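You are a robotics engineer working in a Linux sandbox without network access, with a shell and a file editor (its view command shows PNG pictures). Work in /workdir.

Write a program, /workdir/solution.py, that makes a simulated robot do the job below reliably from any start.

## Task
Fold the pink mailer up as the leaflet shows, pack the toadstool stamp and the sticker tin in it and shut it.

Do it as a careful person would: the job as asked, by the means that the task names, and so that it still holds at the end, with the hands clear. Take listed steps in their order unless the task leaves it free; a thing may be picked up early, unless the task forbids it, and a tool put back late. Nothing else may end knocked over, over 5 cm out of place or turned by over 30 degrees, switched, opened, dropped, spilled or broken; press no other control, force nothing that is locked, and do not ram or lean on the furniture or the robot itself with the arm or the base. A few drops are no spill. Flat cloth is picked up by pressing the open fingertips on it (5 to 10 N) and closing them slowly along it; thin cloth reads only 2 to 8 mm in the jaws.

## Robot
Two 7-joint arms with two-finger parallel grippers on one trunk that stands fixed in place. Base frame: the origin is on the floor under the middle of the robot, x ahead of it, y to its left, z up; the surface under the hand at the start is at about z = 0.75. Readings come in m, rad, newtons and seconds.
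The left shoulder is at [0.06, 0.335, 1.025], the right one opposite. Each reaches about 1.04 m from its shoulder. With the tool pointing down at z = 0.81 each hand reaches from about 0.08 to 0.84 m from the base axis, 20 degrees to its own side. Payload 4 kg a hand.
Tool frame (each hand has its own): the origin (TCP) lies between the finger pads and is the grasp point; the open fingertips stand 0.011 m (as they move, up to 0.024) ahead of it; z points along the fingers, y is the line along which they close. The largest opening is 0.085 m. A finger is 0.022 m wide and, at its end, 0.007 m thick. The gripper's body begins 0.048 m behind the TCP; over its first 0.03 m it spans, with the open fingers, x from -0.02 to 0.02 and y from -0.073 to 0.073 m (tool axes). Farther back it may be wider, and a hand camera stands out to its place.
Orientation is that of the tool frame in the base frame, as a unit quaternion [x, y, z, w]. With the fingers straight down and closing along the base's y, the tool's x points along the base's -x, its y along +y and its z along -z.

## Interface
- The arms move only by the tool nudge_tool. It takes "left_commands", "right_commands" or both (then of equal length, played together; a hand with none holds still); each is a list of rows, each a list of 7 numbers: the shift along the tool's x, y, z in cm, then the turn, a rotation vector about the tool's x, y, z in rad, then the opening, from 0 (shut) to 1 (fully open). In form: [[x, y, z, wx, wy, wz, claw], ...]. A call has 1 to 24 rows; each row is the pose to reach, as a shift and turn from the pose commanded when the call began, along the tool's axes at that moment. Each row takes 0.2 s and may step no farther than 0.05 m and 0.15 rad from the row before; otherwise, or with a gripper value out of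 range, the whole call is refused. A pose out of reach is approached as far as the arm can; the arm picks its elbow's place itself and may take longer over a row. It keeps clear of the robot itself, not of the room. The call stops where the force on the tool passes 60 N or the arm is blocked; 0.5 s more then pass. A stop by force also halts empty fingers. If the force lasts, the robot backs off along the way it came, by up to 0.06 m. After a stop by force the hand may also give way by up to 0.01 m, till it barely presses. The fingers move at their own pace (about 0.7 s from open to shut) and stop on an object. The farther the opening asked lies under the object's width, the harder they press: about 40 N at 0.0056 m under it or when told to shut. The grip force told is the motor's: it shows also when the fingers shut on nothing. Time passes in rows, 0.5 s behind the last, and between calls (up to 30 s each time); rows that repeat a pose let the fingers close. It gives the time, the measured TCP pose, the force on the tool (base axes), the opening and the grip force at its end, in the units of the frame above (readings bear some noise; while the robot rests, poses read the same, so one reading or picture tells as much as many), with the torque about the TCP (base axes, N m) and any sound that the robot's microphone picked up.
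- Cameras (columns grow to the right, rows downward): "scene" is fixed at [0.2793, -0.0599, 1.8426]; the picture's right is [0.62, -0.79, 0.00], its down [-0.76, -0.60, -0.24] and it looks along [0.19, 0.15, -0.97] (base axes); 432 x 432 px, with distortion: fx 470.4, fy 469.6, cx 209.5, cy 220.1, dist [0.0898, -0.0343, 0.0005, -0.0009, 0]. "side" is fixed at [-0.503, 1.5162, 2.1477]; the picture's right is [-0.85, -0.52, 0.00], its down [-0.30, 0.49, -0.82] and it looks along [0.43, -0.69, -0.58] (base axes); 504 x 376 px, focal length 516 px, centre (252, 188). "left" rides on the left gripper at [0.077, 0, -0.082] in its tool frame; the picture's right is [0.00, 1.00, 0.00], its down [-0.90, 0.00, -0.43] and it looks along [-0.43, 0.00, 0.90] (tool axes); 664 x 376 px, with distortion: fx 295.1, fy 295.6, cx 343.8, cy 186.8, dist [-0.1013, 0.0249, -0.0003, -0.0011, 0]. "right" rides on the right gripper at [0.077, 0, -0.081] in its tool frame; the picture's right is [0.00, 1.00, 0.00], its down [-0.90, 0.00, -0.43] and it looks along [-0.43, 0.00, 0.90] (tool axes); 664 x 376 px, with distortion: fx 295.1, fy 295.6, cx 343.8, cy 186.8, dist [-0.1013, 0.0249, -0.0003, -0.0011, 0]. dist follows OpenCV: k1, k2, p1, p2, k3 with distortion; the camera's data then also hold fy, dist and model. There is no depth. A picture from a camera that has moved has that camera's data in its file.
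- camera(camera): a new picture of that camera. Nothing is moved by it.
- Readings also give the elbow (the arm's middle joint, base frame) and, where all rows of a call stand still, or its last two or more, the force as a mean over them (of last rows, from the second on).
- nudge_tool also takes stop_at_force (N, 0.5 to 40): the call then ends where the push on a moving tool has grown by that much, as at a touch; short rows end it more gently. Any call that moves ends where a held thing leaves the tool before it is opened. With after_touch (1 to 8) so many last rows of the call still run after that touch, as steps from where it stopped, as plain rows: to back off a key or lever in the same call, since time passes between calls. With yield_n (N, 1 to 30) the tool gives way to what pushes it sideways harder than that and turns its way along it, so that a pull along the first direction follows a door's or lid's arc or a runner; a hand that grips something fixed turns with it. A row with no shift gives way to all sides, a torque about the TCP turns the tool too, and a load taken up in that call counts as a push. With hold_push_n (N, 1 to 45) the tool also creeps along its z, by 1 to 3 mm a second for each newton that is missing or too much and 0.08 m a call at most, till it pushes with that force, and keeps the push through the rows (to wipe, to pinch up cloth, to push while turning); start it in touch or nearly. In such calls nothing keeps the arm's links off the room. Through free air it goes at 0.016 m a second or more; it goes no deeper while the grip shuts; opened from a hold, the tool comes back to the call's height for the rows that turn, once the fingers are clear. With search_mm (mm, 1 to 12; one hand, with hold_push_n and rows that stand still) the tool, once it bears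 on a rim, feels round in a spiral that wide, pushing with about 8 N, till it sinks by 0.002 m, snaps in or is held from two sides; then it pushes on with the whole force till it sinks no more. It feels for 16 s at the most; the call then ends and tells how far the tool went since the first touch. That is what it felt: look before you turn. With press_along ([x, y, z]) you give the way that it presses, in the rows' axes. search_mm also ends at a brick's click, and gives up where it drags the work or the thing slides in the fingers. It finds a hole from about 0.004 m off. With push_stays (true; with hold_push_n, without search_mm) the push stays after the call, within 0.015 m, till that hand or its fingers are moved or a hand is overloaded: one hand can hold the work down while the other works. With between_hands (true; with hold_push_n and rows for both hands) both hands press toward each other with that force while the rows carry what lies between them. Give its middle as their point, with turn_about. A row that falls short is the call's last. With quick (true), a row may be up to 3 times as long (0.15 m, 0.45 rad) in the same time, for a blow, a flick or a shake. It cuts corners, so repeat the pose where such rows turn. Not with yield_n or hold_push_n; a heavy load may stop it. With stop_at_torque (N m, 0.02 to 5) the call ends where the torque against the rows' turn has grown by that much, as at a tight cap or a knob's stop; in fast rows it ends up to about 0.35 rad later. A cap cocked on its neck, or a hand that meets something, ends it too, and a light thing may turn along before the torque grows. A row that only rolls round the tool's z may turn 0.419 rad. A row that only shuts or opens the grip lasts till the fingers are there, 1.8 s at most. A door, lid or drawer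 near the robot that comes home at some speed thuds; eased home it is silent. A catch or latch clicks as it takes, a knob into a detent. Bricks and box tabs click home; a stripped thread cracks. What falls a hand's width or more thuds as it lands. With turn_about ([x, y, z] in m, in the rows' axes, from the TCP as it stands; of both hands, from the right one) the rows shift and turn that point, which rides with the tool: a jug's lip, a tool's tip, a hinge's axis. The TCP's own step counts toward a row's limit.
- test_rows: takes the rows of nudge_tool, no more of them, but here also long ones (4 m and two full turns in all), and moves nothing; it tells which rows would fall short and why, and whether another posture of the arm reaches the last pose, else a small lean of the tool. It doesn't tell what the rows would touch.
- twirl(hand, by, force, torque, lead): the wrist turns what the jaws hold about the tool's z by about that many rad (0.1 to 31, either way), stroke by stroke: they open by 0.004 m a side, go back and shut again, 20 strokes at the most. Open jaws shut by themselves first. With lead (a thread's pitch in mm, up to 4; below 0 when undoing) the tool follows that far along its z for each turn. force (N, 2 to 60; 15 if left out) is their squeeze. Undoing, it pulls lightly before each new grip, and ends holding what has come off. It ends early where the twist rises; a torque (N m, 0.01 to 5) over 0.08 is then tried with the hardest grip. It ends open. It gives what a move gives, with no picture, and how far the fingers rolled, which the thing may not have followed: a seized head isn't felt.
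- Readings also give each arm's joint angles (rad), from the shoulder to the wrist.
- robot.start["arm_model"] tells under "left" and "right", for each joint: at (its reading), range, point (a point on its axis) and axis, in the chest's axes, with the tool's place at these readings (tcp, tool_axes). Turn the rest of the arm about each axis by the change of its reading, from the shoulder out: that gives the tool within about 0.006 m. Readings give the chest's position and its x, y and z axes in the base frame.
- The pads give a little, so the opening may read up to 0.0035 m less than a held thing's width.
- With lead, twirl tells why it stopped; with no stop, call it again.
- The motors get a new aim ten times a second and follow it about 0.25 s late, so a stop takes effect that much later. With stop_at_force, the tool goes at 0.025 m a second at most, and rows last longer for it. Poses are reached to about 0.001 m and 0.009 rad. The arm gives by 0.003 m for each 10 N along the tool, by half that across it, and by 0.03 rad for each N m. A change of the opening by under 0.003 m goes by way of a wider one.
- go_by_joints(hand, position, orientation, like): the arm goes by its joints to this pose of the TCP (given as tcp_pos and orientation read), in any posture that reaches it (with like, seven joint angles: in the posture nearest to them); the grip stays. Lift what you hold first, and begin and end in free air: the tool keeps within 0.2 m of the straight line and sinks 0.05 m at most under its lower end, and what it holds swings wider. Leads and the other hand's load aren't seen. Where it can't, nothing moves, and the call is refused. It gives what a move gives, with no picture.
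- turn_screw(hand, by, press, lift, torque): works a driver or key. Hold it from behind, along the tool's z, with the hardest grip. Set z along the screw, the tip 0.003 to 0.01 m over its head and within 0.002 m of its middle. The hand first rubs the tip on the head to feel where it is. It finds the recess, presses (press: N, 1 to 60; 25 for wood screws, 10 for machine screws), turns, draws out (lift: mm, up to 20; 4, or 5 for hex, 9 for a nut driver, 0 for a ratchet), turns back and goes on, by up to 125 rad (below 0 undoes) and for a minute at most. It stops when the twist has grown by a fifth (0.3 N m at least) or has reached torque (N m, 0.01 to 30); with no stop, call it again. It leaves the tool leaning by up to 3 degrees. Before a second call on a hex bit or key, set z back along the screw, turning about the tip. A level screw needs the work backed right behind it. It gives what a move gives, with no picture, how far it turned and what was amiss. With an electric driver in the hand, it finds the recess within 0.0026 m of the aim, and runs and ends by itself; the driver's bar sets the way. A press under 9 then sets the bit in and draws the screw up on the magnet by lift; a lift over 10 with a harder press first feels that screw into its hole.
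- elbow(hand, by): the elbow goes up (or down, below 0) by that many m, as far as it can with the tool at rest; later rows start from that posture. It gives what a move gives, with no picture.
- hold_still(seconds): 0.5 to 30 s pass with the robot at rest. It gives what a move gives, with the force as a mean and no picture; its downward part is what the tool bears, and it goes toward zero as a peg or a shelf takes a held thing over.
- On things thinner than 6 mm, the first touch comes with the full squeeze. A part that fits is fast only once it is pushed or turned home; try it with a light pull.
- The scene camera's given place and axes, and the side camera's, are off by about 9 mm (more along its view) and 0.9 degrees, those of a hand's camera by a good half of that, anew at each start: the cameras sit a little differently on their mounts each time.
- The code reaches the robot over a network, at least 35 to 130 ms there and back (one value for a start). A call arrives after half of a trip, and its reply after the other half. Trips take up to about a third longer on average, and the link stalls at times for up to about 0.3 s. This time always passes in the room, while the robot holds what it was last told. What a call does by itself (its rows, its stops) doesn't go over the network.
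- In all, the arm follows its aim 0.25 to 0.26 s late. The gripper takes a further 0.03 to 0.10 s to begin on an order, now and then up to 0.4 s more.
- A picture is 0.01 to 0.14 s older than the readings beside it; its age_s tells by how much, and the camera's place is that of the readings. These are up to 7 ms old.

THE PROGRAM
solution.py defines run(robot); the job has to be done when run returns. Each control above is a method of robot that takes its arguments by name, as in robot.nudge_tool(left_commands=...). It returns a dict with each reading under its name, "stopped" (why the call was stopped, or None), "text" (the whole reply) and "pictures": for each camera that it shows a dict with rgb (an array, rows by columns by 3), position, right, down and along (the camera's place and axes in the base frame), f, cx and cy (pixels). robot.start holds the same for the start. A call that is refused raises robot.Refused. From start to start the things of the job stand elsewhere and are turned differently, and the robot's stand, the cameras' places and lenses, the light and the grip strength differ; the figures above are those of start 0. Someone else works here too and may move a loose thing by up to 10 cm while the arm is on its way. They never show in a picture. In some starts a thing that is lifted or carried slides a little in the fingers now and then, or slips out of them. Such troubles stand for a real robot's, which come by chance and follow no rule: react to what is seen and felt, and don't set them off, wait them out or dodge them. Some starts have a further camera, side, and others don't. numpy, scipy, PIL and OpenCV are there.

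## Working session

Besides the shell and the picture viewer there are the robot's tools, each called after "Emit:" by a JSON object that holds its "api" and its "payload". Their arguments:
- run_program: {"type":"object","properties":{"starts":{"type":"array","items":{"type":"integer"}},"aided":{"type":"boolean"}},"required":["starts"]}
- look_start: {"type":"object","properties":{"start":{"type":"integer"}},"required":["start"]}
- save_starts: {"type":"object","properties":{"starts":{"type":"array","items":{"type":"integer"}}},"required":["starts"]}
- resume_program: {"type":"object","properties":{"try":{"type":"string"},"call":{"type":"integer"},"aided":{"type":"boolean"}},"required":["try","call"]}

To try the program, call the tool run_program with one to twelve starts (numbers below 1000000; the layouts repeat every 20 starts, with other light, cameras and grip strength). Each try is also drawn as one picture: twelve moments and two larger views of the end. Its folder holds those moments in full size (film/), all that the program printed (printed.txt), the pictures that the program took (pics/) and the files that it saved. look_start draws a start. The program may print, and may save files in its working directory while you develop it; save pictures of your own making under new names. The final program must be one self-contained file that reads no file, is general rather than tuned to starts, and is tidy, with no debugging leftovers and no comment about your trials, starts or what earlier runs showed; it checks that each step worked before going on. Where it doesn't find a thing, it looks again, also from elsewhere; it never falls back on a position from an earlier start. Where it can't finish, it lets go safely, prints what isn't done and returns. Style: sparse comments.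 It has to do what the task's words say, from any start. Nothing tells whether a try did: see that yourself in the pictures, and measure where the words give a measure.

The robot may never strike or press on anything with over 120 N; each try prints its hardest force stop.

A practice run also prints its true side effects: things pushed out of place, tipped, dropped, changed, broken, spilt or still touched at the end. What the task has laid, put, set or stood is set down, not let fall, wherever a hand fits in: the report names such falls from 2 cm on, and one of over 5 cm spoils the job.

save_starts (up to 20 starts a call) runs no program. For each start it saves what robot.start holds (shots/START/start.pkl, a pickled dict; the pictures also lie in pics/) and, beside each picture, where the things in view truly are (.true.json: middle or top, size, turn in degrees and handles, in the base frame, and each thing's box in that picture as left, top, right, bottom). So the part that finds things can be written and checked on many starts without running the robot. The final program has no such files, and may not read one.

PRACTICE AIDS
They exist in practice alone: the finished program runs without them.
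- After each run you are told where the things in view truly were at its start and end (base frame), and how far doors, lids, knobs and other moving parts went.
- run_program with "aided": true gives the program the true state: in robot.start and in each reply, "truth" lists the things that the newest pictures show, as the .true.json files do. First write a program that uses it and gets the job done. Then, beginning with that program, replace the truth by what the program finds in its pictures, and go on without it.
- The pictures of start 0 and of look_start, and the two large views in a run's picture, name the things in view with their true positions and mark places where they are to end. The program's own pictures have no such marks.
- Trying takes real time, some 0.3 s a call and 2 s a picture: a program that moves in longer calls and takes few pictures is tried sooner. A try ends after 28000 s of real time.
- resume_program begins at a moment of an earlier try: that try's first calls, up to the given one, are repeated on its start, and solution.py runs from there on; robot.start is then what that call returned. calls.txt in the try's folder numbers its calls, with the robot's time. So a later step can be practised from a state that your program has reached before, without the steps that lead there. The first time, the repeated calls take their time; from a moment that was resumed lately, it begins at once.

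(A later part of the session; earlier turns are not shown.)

```bash
cd /workdir && cat job.py && cat eyes.py && cat dbg.py && cat dev.py
```

```text
WORK_PLACE = Frame(0.52, 0.07)
CLEARED = {RIGHT: (0.32, 0.37), LEFT: (0.385, 0.42)}
SURVEY = Pose((150, 0, 270), (8, 0, 90)), Pose((200, 0, 250), (14, -4, 15))


class Job:
    def __init__(self, robot):
        self.robot = robot
        self.eyes = Eyes(robot)
        self.arms = Arms(robot, Frame(0.45, 0.02), self.watch)
        self.place = WORK_PLACE
        self.loose = [STAMP, TIN]
        self.wary, self.alarmed = True, False

    def angle(self, *name):
        return self.eyes.angles.get(name if len(name) > 1 else name[0], 0.0)

    def watch(self):
        if self.wary and self.eyes.mailer_moved():
            self.alarmed = True
            raise Failed('the mailer seems to have been moved')

    def look_round(self, found):
        """Looks again from elsewhere until something is found, and tells if it is."""
        arms = self.arms
        if found():
            return True
        arms.frame = Frame(0.48, 0.04)
        for pose in SURVEY:
            arms.move_both({s: [pose] for s in NAME}, step=42, turn=8)
            self.eyes.look()
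            if success := found():
                break
        stand_by(arms, 0.48, 0.04)
        arms.frame = self.eyes.frame
        return success

    def look(self, expected={}, near=None):
        near = near or self.eyes.frame
        stand_by(self.arms, *near.origin[:2])
        self.eyes.look()
        if not self.look_round(lambda: self.eyes.follow(near, expected)):
            raise Failed('the mailer cannot be made out')
        self.arms.frame = self.eyes.frame
        show(self)

    def find(self, thing):
        if not self.look_round(lambda: self.eyes.spot(thing, self.eyes.views)):
            raise Failed(f'the {thing.name} is not to be seen')
        return self.eyes.frame.to_local(thing.place.origin)

    def survey(self):
        """Finds the flat blank and trues the cameras on it."""
        arms, eyes = self.arms, self.eyes
        for _ in range(3):
            stand_by(arms, 0.45, 0.02)
            eyes.look()
            if not self.look_round(eyes.find_blank):
                continue
            views = eyes.views
            x, y, _ = eyes.frame.to_world((0, 50, 0))
            arms.frame = Frame(np.clip(x, 0.46, 0.52), np.clip(y, 0, 0.08))
            for pose in SURVEY:
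                arms.move_both({s: [pose] for s in NAME}, step=42, turn=8)
                views = views + eyes.take(*NAME.values())
            if eyes.calibrate(views):
                for thing in self.loose:
                    eyes.spot(thing, views)
                return self.look()
        raise Failed('the flat blank is not to be seen')

    def attempt(self, what, step, expected, near=None):
        print('>', what)
        before, self.alarmed = self.eyes.frame, False
        try:
            step()
        except Failed as trouble:
            print(f'trouble when trying to {what}: {trouble}')
            withdraw(self.arms)
        self.look(expected, near)
        # Where a move was only a reflection on the arm, the next attempt goes on regardless.
        self.wary = not self.alarmed or np.linalg.norm(self.eyes.frame.origin - before.origin) > 0.003

    def achieve(self, what, done, step, expected={}, tries=3, near=None, prepare=True):
        """Repeats a step until a look shows that it has worked."""
        for tried in range(tries + 1):
            if done():
                return
            if tried == tries:
                raise Failed(f'could not {what}')
            if prepare:
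                self.prepare()
            self.attempt(what, step, expected, near)

    def in_place(self):
        frame = self.eyes.frame
        return np.linalg.norm(frame.origin - self.place.origin) < 0.025 and abs(frame.turn - self.place.turn) < 12

    def free_place(self, thing):
        """Where to put a thing that lies in the way of the folding; None if it does not."""
        x, y, _ = thing.place.origin
        s = RIGHT if y < self.eyes.frame.origin[1] else LEFT
        edge = np.clip(0.3 - s * self.eyes.frame.to_world((0, 50, 0))[1], *CLEARED[s])
        if -s * y < edge:
            return Frame(np.clip(x, 0.43, 0.55), -s * (edge + 0.035))

    def prepare(self):
        """Clears the table round the mailer and slides it to where the hands work on it."""
        for thing in self.loose:
            def clear():
                if not self.eyes.spot(thing, self.eyes.views) and not thing.place:
                    self.find(thing)
                return not self.free_place(thing)
            self.achieve(f'move the {thing.name} out of the way', clear, lambda: self.put_away(thing), tries=5, prepare=False)
        wall = self.angle('wall', BACK)
        if wall < 8:
            slide = lambda: slide_flat(self.arms, self.place)
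        elif wall > 65 and self.angle('tuck') < 15:
            slide = lambda: slide_standing(self.arms, RIGHT if self.eyes.frame.turn < 0 else LEFT, self.place, wall)
        else:
            return
        self.achieve('slide the mailer within reach', self.in_place, slide, near=self.place, prepare=False)

    def take(self, thing):
        """Looks at the thing from right above, or from other sides if it glares, and picks it up."""
        arms = self.arms
        s = RIGHT if thing.place.origin[1] < self.eyes.frame.origin[1] else LEFT
        for swivel, higher in ((0, 0), (70, 20), (35, 110)):
            arms.move(s, above(arms, s, thing, swivel).moved(w=higher), step=42, turn=8)
            if self.eyes.spot(thing, self.eyes.take(NAME[s])):
                pick(arms, s, thing)
                return s
        thing.place = None
        raise Failed(f'the {thing.name} is not where it was')

    def put_away(self, thing):
        s = self.take(thing)
        place = self.free_place(thing) or thing.place
        park(self.arms, s, thing, place)
        thing.place = place

    def fold_walls(self):
        arms = self.arms
        s = RIGHT if self.eyes.frame.turn < 0 else LEFT
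        for e, label, hand, self.place in ((BACK, 'back', s, Frame(0.41, 0.05 * s, -54 * s)), (FRONT, 'front', RIGHT, WORK_PLACE)):
            self.achieve(f'lift the {label} wall', lambda: self.angle('wall', e) > 25,
                         lambda: start_wall(arms, hand, e), {('wall', e): 43}, tries=4)
            self.achieve(f'stand the {label} wall up', lambda: self.angle('wall', e) > 75,
                         lambda: overfold_wall(arms, hand, e, self.angle('wall', e)), {('wall', e): 84, **{('ear', s, e): -15 for s in NAME}})

    def fold_ears(self):
        for s in NAME:
            def open_ears():
                return [e for e in (BACK, FRONT) if self.angle('ear', s, e) < 70]
            self.achieve(f'fold the {NAME[s]} ears in', lambda: not open_ears(),
                         lambda: fold_ears(self.arms, s, open_ears()), {('ear', s, e): 89 for e in (BACK, FRONT)})

    def fold_sides(self):
        arms = self.arms
        for s in NAME:
            self.achieve(f'lift the {NAME[s]} outer wall', lambda: self.angle('outer', s) > 22,
                         lambda: start_side(arms, s), {('outer', s): 42}, tries=4)
        clicked = set()

        def roll(s):
            if clicked:
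                hold_wall(arms, -s, 0, -4)
            else:
                hold_ear(arms, -s, self.angle('wall', BACK))
                right_front_wall(arms, s)
            if roll_side(arms, s, self.angle('outer', s)):
                clicked.add(s)
            unpinch(arms, -s, 36 if -s in clicked else 24)

        for s in NAME:
            self.achieve(f'click the {NAME[s]} inner wall home', lambda: s in clicked and self.angle('outer', s) > 80,
                         lambda: roll(s), {('outer', s): 90, ('top', s): 82, ('inner', s): 98, ('wall', BACK): 89, ('wall', FRONT): 86})

    def pack(self):
        """The stamp goes in first and is pushed to the left, which leaves room for the fingers round the tin."""
        def inside(thing):
            u, v, _ = self.find(thing)
            return abs(u) < 70 and abs(v) < 40

        self.loose = []
        self.achieve('pack the stamp', lambda: inside(STAMP),
                     lambda: put_inside(self.arms, self.take(STAMP), STAMP, -14), tries=5)
        self.achieve('make room for the tin', lambda: self.find(STAMP)[0] < -38,
                     lambda: push_aside(self.arms, LEFT, STAMP, 41))
        self.achieve('pack the tin', lambda: inside(TIN),
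                     lambda: put_inside(self.arms, self.take(TIN), TIN, 18), tries=5)

    def shut(self):
        arms = self.arms
        wings = {('wing', s): 91 for s in NAME}
        for _ in range(4):
            if self.angle('lid') < AJAR:
                self.achieve('raise the lid', lambda: self.angle('lid') < 12,
                             lambda: raise_lid(arms, RIGHT, self.angle('lid'), self.angle('tuck')), {'lid': 0, 'tuck': 30, **wings})
                for s in NAME:
                    self.achieve(f'fold the {NAME[s]} wing', lambda: self.angle('wing', s) > 80,
                                 lambda: fold_wing(arms, s), {('wing', s): 91})
                self.achieve('crease the tuck flap', lambda: self.angle('tuck') > 36,
                             lambda: crease_tuck(arms, RIGHT, self.angle('tuck')), {'tuck': 44})
            lean = self.angle('lid') + 1.5 * (self.angle('wall', BACK) - 89.5)
            self.attempt('shut the lid', lambda: shut_lid(arms, RIGHT, lean), {'lid': 91, 'tuck': 89, **wings})
            if self.angle('lid') > 75 and self.angle('lid') + self.angle('tuck') > 150:
                return
        raise Failed('the lid does not stay shut')


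def run(robot):
    job = Job(robot)
    stages = [(job.survey, 'find the mailer'), (job.fold_walls, 'fold the front and back walls'),
              (job.fold_ears, 'fold the ears'), (job.fold_sides, 'fold the side walls'),
              (job.pack, 'pack the stamp and the tin'), (job.shut, 'shut the lid')]
    for i, (stage, _) in enumerate(stages):
        try:
            stage()
        except (Failed, robot.Refused) as trouble:
            print(f'Stopped: {trouble}. Not done: ' + ', '.join(words for _, words in stages[i:]) + '.')
            with suppress(Failed, robot.Refused):
                withdraw(job.arms)
            return
    print('The mailer is folded, packed and shut.')


CREASES = [name for name in PANELS if name != 'base']


def rim(outline, spacing=7.0):
    """Points along a panel's outline, and the outward normal at each."""
    points, normals = [], []
    following = np.roll(outline, -1, axis=0)
    sense = np.sign(np.cross(outline, following)[:, 2].sum())
    for a, b in zip(outline, following):
        length = np.linalg.norm(b - a)
        n = int(length / spacing)
        points += [a + (b - a) * (i + 0.5) / n for i in range(n)]
        normals += [np.cross(b - a, W) * sense / length] * n
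    return np.reshape(points, (-1, 3)), np.reshape(normals, (-1, 3))


RIMS = {name: rim(panel[3]) for name, panel in PANELS.items()}


def posed(state):
    """Each panel's place in the room (m). A state is x, y (mm), the turn and the crease angles."""
    frame = Frame(*state[:2] / 1000, state[2])
    return {name: (frame.R @ R / 1000, frame.to_world(t))
            for name, (R, t) in placements(dict(zip(CREASES, state[3:]))).items()}


def sample(image, pixels):
    pixels = np.float32(pixels).reshape(len(pixels), -1, 2)
    return cv2.remap(np.float32(image), pixels, None, cv2.INTER_LINEAR)


def opened(mask, size):
    return cv2.morphologyEx(np.uint8(mask), cv2.MORPH_OPEN, np.ones((size, size))) > 0


class Camera:
    def __init__(self, on_hand):
        self.on_hand = on_hand
        self.wood = None
        self.shift, self.tilt = np.zeros(3), np.zeros(3)


class View:
    """A picture, with its colours taken relative to the table's."""

    def __init__(self, camera, picture):
        self.camera = camera
        self.position = vec(*picture['position'])
        self.axes = np.array([picture[key] for key in ('right', 'down', 'along')])
        self.focal = vec(picture['f'], picture.get('fy', picture['f']))
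        self.centre = vec(picture['cx'], picture['cy'])
        self.lens = vec(*picture.get('dist', np.zeros(5)))
        rgb = cv2.GaussianBlur(np.float32(picture['rgb']), (0, 0), 0.7) + 2
        if camera.wood is None:
            camera.wood = self.table_colour(rgb)
        red, green, blue = cv2.split(rgb / camera.wood)
        warm, cool = np.log(red / green), np.log(blue / green)
        self.cool = cool
        self.glow = red - green + 0.45 * (blue - green)
        self.rosy = (warm + 0.45 * cool) * (red > 45)
        self.pink = (self.rosy > 0.15) & (cool > 0.15)
        self.wood = self.without_things((abs(self.rosy) < 0.18) & (cool < 0.13) & (green > 40))
        self.teal = (self.rosy < -0.16) & (warm < -0.24)
        # White paper speaks against the leaflet's pink drawings; from above, white may be an arm.
        paper = opened((abs(self.rosy) < 0.1) & (cool > 0.2) & (green > 60), 3) & camera.on_hand
        self.votes = np.float32(self.pink - 2.0 * self.wood - paper)

    def table_colour(self, rgb):
        grid = np.mgrid[0.33:0.66:0.01, -0.5:0.5:0.01, TABLE:1].reshape(3, -1).T
        colours = sample(rgb, self.project(grid))[:, 0]
        colours = colours[(colours[:, 1] > 50) & (colours[:, 0] < 252)]
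        if len(colours) < 50:
            raise Failed('a camera does not show the table')
        colours /= colours[:, 1:2]
        return np.median(colours[colours[:, 2] < np.percentile(colours[:, 2], 10) + 0.07], axis=0)

    def without_things(self, mask):
        """The mask less its patches that are no larger than the wooden stamp."""
        _, labels, boxes, _ = cv2.connectedComponentsWithStats(np.uint8(mask), connectivity=4)
        return mask & (boxes[labels, cv2.CC_STAT_AREA] > (0.07 * self.focal[0] / (self.position[2] - TABLE)) ** 2)

    def project(self, points):
        c = (points - self.position) @ self.axes.T
        c = c + np.cross(self.camera.tilt, c) + self.camera.shift
        x, y = c[:, :2].T / np.maximum(c[:, 2], 0.03)
        k1, k2, p1, p2, _ = self.lens
        r = np.minimum(x * x + y * y, 2.5)
        k = 1 + k1 * r + k2 * r * r + 2 * (p1 * y + p2 * x)
        return np.c_[x * k + p2 * r, y * k + p1 * r] * self.focal + self.centre

    def on_level(self, pixels, z):
        rays = cv2.undistortPoints(((pixels - self.centre) / self.focal)[:, None], np.eye(3), self.lens)[:, 0]
        rays = np.c_[rays, np.ones(len(rays))]
        rays = (rays - np.cross(self.camera.tilt, rays)) @ self.axes
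        eye = self.position - self.camera.shift @ self.axes
        return eye + rays * (z - eye[2]) / np.minimum(rays[:, 2:], -0.05)

    def silhouette(self, placed):
        corners = [PANELS[name][3] @ R.T + t for name, (R, t) in placed.items()]
        pixels = np.int32(self.project(np.vstack(corners)) * 8)
        mask = np.zeros(self.pink.shape, np.uint8)
        for polygon in np.split(pixels, np.cumsum([len(c) for c in corners[:-1]])):
< truncated lines 332-349 >
...         fall = profile[:, :-2] - profile[:, 2:]
            rows, i = np.arange(len(at)), np.argmax(fall[:, 1:-1], axis=1) + 1
            a, b, c = (fall[rows, i + k] for k in (-1, 0, 1))
            border = at + across * (offsets[i + 1] + (c - a) / (4 * np.maximum(2 * b - a - c, 1e-3)))[:, None]
            good = ((abs(facing) > 0.12) & (b >= a) & (b >= c) & (b > 5) & (sample(mask, at + 4 * across)[:, 0] == 0)
                    & (sample(self.pink, border - 2 * across)[:, 0] > 0.5)
                    & (sample(self.wood, border + 4 * across)[:, 0] > 0.5))
            found[name] = points[good], across[good], border[good]
        _, across, border = (np.vstack(part) for part in zip(*found.values()))

        def misses(placed):
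            points = np.vstack([found[name][0] @ R.T + t for name, (R, t) in placed.items()])
            return np.sum((self.project(points) - border) * across, axis=1)
        return misses

    def cut_edges(self):
        """The card's cut edges, where they show as pale lines on the pink."""
        lines = cv2.morphologyEx(self.glow, cv2.MORPH_BLACKHAT, np.ones((7, 7)))
        return cv2.GaussianBlur(np.clip(lines - 4, 0, 20), (0, 0), 1.5)

    def patches(self, mask, z):
        """The pixels and the moments (mm) of each small patch, taken to lie at that height."""
        count, labels, boxes, _ = cv2.connectedComponentsWithStats(np.uint8(mask))
        for i in range(1, count):
            if 20 < boxes[i, cv2.CC_STAT_AREA] < 12000:
                hull = cv2.convexHull(cv2.findNonZero(np.uint8(labels == i)))[:, 0]
                yield labels == i, cv2.moments(np.float32(self.on_level(hull, z)[:, :2] * 1000))

    def tins(self):
        for patch, m in self.patches(self.teal, TABLE + TIN.height / 2000):
            if 1600 < m['m00'] < 4500:
                yield patch.sum(), Frame(*vec(m['m10'], m['m01']) / m['m00'] / 1000)

    def stamps(self):
        """The toadstool's red cap is a half disc that lies along the stamp, just off its middle."""
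        for patch, m in self.patches(self.rosy > 0.2, TABLE + STAMP.height / 1000):
            if not 140 < m['m00'] < 400 or self.glow[patch].mean() < 25 or self.cool[patch].mean() > 0.29:
                continue
            spreads, axes = np.linalg.eigh(np.array([[m['mu20'], m['mu11']], [m['mu11'], m['mu02']]]) / m['m00'])
            if 6 < spreads[0] < 20 and 21 < spreads[1] < 58:
                x, y = axes[:, 0]
                skew = m['mu30'] * x ** 3 + 3 * m['mu21'] * x * x * y + 3 * m['mu12'] * x * y * y + m['mu03'] * y ** 3
                middle = vec(m['m10'], m['m01']) / m['m00'] - axes[:, 0] * np.sign(skew) * 5
                yield self.glow[patch].sum(), Frame(*middle / 1000, np.degrees(np.arctan2(x, -y)))


class Eyes:
    def __init__(self, robot):
        self.robot = robot
        self.cameras = {name: Camera(name != 'scene') for name in ('scene', *NAME.values())}
        self.state = np.zeros(3 + len(CREASES))
        self.views = []

    @property
    def frame(self):
        return Frame(*self.state[:2] / 1000, (self.state[2] + 180) % 360 - 180)

    @property
    def angles(self):
        return dict(zip(CREASES, self.state[3:]))

    def take(self, *names):
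        return [View(self.cameras[name], self.robot.camera(camera=name)['pictures'][name]) for name in names]

    def look(self):
        self.views = self.take(*self.cameras)

    def cover(self, state):
        """The votes of the pixels within the model's silhouette."""
        placed = posed(state)
        return sum(float(np.vdot(view.votes, np.float32(view.silhouette(placed)))) for view in self.views)

    def agreement(self, views):
        """The share of pink among the pink and wooden pixels within the model's silhouette."""
        masks = [cv2.erode(view.silhouette(posed(self.state)), np.ones((3, 3))) > 0 for view in views]
        pink = sum(view.pink[mask].sum() for view, mask in zip(views, masks))
        wood = sum(view.wood[mask].sum() for view, mask in zip(views, masks))
        return pink / (pink + wood + 1), pink

    def climb(self, state, steps):
        """Slides and turns the model while that covers more pink."""
        best = self.cover(state)
        moves = np.eye(len(state))[:3] * vec(1, 1, 0.4)[:, None]
        for step in steps:
            for _ in range(12):
                before = best
                for move in (*moves, *-moves):
                    score = self.cover(state + step * move)
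                    if score > best:
                        best, state = score, state + step * move
                if best == before:
                    break
        return state

    def search(self, state):
        """Tries the model all round the pink that lies on the table."""
        points = np.vstack([view.on_level(np.argwhere(view.pink)[::11, ::-1], TABLE) for view in self.views])
        points = points[(points[:, 0] < 0.72) & (points[:, 0] > 0.15) & (abs(points[:, 1]) < 0.45)]
        if len(points) < 100:
            return state
        middle = Frame(*np.median(points, axis=0)[:2])
        guesses = [np.r_[(middle.origin - Frame(0, 0, turn).R @ (0, 0.05, 0))[:2] * 1000, turn, state[3:]]
                   for turn in range(-180, 180, 15)]
        guesses = [self.climb(guess, (24, 12)) for guess in sorted(guesses, key=self.cover)[-5:]]
        return self.climb(max(guesses, key=self.cover), (6, 3))

    def scan(self, name, angles, score):
        trials = np.tile(self.state, (len(angles), 1))
        trials[:, 3 + CREASES.index(name)] = angles
        self.state = max(trials, key=score)

    def trace(self, name):
        """Reads a flap's angle off its cut edges, where it stands in front of other pink."""
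        lines = [view.cut_edges() for view in self.views]

        def score(state):
            R, t = posed(state)[name]
            points = RIMS[name][0] @ R.T + t
            return sum(sample(line, view.project(points)).sum() for line, view in zip(lines, self.views))
        self.scan(name, np.arange(20, 131, 2), score)

    def refine(self, spread):
        """Fits the model's outline to the borders in the pictures."""
        prior = self.state
        for reach in (8, 4, 2):
            edges = [view.edges(posed(self.state), reach) for view in self.views]

            def misses(state):
                placed = posed(state)
                return np.concatenate([softened(edge(placed), reach / 3) for edge in edges] + [(state - prior) / spread])
            self.state = solve(misses, self.state)

    def find_blank(self):
        self.state = self.search(self.state)
        return self.agreement(self.views)[0] > 0.85

    def calibrate(self, views):
        """Fits the flat blank's place and the errors of the cameras' mounts to views from several sides."""
        cameras = list(self.cameras.values())

        def apply(x):
            self.state[:3] = x[:3]
            for camera, error in zip(cameras, x[3:].reshape(-1, 6)):
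                camera.shift, camera.tilt = error[:3] * 0.008, error[3:] * 0.012
            return posed(self.state)

        x = np.r_[self.state[:3], np.zeros(6 * len(cameras))]
        for reach in (16, 12, 8, 4, 2):
            edges = [view.edges(apply(x), reach) for view in views]

            def misses(x):
                placed = apply(x)
                return np.concatenate([softened(edge(placed), reach / 3) for edge in edges] + [x[3:]])
            x = solve(misses, x)
        apply(x)
        return self.agreement(views)[0] > 0.99

    def follow(self, near, expected):
        """Finds the mailer's place and its creases' angles anew; `expected` tells which may have changed."""
        before = self.state
        prior = np.r_[near.origin[:2] * 1000, near.turn, [expected.get(*item) for item in self.angles.items()]]
        ranges = dict(zip(CREASES, np.sort([before[3:], prior[3:]], axis=0).T))
        for free, lost, beyond, needed in ((expected, False, 20, 0.985), (expected, True, 20, 0.985),
                                           (CREASES, False, 20, 0.985), (CREASES, False, 130, 0.992)):
            self.state = self.search(prior) if lost else prior
            for steps in ((16, 8, 4), (4, 2)):
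                self.state = self.climb(self.state, steps)
                for name in free:
                    low, high = np.clip(ranges[name] + (-beyond, beyond), -20, 110)
                    self.scan(name, np.arange(low, high + 1, 5),
                              lambda state: self.cover(state) - 3 * abs(state - prior)[3:].sum())
            self.refine(np.r_[50, 50, 20, [15 if name in free else 4 if abs(angle) > 8 else 1
                                           for name, angle in self.angles.items()]])
            share, count = self.agreement(self.views)
            if share > needed and count > 8000:
                for name in expected:
                    if name[0] == 'ear' and self.angles[name] > 20:
                        self.trace(name)
                return True
        self.state = before
        return False

    def spot(self, thing, views):
        """Places the thing where the views show it best, and tells if they show it."""
        seen = [(quality, place) for view in views for quality, place in (view.tins() if thing.round else view.stamps())
                if 0.2 < place.origin[0] < 0.73 and abs(place.origin[1]) < 0.62]
        if seen:
            thing.place = max(seen, key=lambda item: item[0])[1]
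        return bool(seen)

    def mailer_moved(self):
        view, = self.take('scene')
        view.wood = view.without_things(opened(view.wood, 5))
        share, count = self.agreement([view])
        return share < 0.97 and count > 300


def softened(misses, scale):
    """Residuals whose squares grow slowly beyond the scale."""
    return np.sign(misses) * np.sqrt(np.log1p((misses / scale) ** 2)) * 0.4


def solve(misses, x):
    for _ in range(3):
        now = misses(x)
        J = np.array([(misses(x + d) - now) / 0.01 for d in np.eye(len(x)) * 0.01]).T
        x = x - np.linalg.lstsq(J, now, rcond=None)[0]
    return x

np.set_printoptions(precision=2, suppress=True, linewidth=160)
KNOWN = ('stopped', 'text', 'time', 'tcp_pos', 'orientation', '_force', 'torque', 'grip_width', 'joint angles', 'elbow', 'chest', 'truth', 'pictures', 'joints allow', 'mean force', 'still pressing')
def note(a):
    for k, v in a.reading.items():
        if not any(x in k for x in KNOWN) and v != 'row 1': print('  !!', k[:30], str(v)[:150])
    if a.reading['stopped']: print('  STOP', a.reading['stopped'][:120])
def truth(r):
    return {t['name'].replace('pink mailer ', ''): t for t in r.get('truth', [])}
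def angles(r):
    T = truth(r); m = T.get('pink mailer')
    return (f"{m['centre'][0]*1000:.0f},{m['centre'][1]*1000:.0f} {m['yaw']+90:.0f} t{m['tilt']} " if m else '') + ' '.join(f"{''.join(w[0] for w in k.split())}={t['now']:.0f}" for k, t in sorted(T.items()) if 'now' in t and abs(t['now']) > 0.9)
def true_frame(r):
    T = truth(r); m = T['pink mailer']; yaw = m['yaw'] + 90
    d = [vec(*T['right ' + k]['centre']) - T['left ' + k]['centre'] for k in ('inner wall', 'outer wall', 'wall top', 'back ear', 'front ear', 'lid wing')
         if 'right ' + k in T and 'left ' + k in T and abs(T['right ' + k]['now'] - T['left ' + k]['now']) < 3]
    if d:
        d = np.sum(d, 0); y = np.degrees(np.arctan2(d[1], d[0])) + 90
        if abs((y - yaw + 180) % 360 - 180) < 1: yaw = yaw + (y - yaw + 180) % 360 - 180
    return Frame(*m["centre"][:2], (yaw + 180) % 360 - 180)
def where(a):
    r = a.robot.camera(camera='scene'); f = true_frame(r)
    print('where', f.origin[:2].round(3).tolist(), round(f.turn, 1), angles(r)); return f
def rep(a, s, tag, joints=False):
    if tag == 'hold': return
    joints = False
    p = a.measured(s)
    print(tag, NAME[s][0], p.tip.round(1), 'F', a.force(s).round(1), angles(a.reading), *( [np.round(a.reading[NAME[s] + '_joint angles'], 1), a.reading[NAME[s] + '_elbow']] if joints else []))
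TRUE_NAMES = {'lid': 'lid', 'tuck flap': 'tuck', 'front wall': ('wall', FRONT), 'back wall': ('wall', BACK)}
for _s, _n in NAME.items():
    TRUE_NAMES.update({_n + ' back ear': ('ear', _s, BACK), _n + ' front ear': ('ear', _s, FRONT), _n + ' lid wing': ('wing', _s),
                       _n + ' outer wall': ('outer', _s), _n + ' wall top': ('top', _s), _n + ' inner wall': ('inner', _s)})
def show(job):
    f = job.eyes.frame
    print(f'SEEN {f.origin[0]*1000:.0f},{f.origin[1]*1000:.0f} {f.turn:.0f}', *[f"{k if isinstance(k, str) else k[0] + ''.join('+' if x > 0 else '-' for x in k[1:])}={v:.0f}" for k, v in job.eyes.angles.items() if abs(v) > 3], f'{job.eyes.agreement(job.eyes.views)[0]:.3f}')


# ---- development harness ----
import pickle, os, traceback
class Rec:
    def __init__(s, robot):
        s.r = robot; s.Refused = robot.Refused; s.log = []; s.old = []; s.start = robot.start
        if REPLAY:
            def off(c):
                r = pickle.load(open(f'/workdir/runs/{c[0]}/log.pkl', 'rb'))['log'][c[1] - 1][2]
                try:
                    if 'time' in r: return abs(r['time'] - robot.start['time']) + 1000 * abs(np.subtract(r['left_tcp_pos'], robot.start['left_tcp_pos'])).sum()
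                    return min(abs(np.float32(p['rgb']) - robot.start['pictures'][k]['rgb']).mean() for k, p in r['pictures'].items())
                except Exception: return 1e9
            c = min(REPLAY, key=off) if len(REPLAY) > 1 else REPLAY[0]
            _print('replay', c, off(c))
            d = pickle.load(open(f'/workdir/runs/{c[0]}/log.pkl', 'rb'))
            s.start = d['start']; s.old = d['log'][:c[1]]
    def __getattr__(s, name):
        def call(**kw):
            i = len(s.log)
            if i < len(s.old):
                n, k, r = s.old[i]
                if n != name: raise RuntimeError(f'replay mismatch at {i + 1}: {n} vs {name}')
                if i == len(s.old) - 1: MUTE[0] = False
            else:
                try: r = getattr(s.r, name)(**kw)
                except s.Refused as e: r = 'refused: ' + str(e)
            s.log.append((name, kw, r))
            if isinstance(r, str): raise s.Refused(r)
            return r
        return call
MUTE = [bool(REPLAY)]
_print = print
def print(*a, **k):
    if MUTE[0]: return
    _print(f'[{len(_REC.log)}]', *a, **k, file=open('dev.txt', 'a'))
    if REPLAY or str(a[0]).startswith(('trouble', 'Stopped', 'The mailer')): _print(f'[{len(_REC.log)}]', *[str(x)[:170] for x in a])
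_run = run
def run(robot):
    global _REC
    _REC = Rec(robot)
    try: _run(_REC)
    except Exception: _print(traceback.format_exc()[-1200:])
    finally:
        last = {}
        for _, _, r in _REC.log:
            if not isinstance(r, str): last.update({t['name']: t for t in r.get('truth', [])})
        if last: _print('END', angles({'truth': list(last.values())}))
        pickle.dump({'start': _REC.start, 'log': _REC.log}, open('log.pkl', 'wb'))
```

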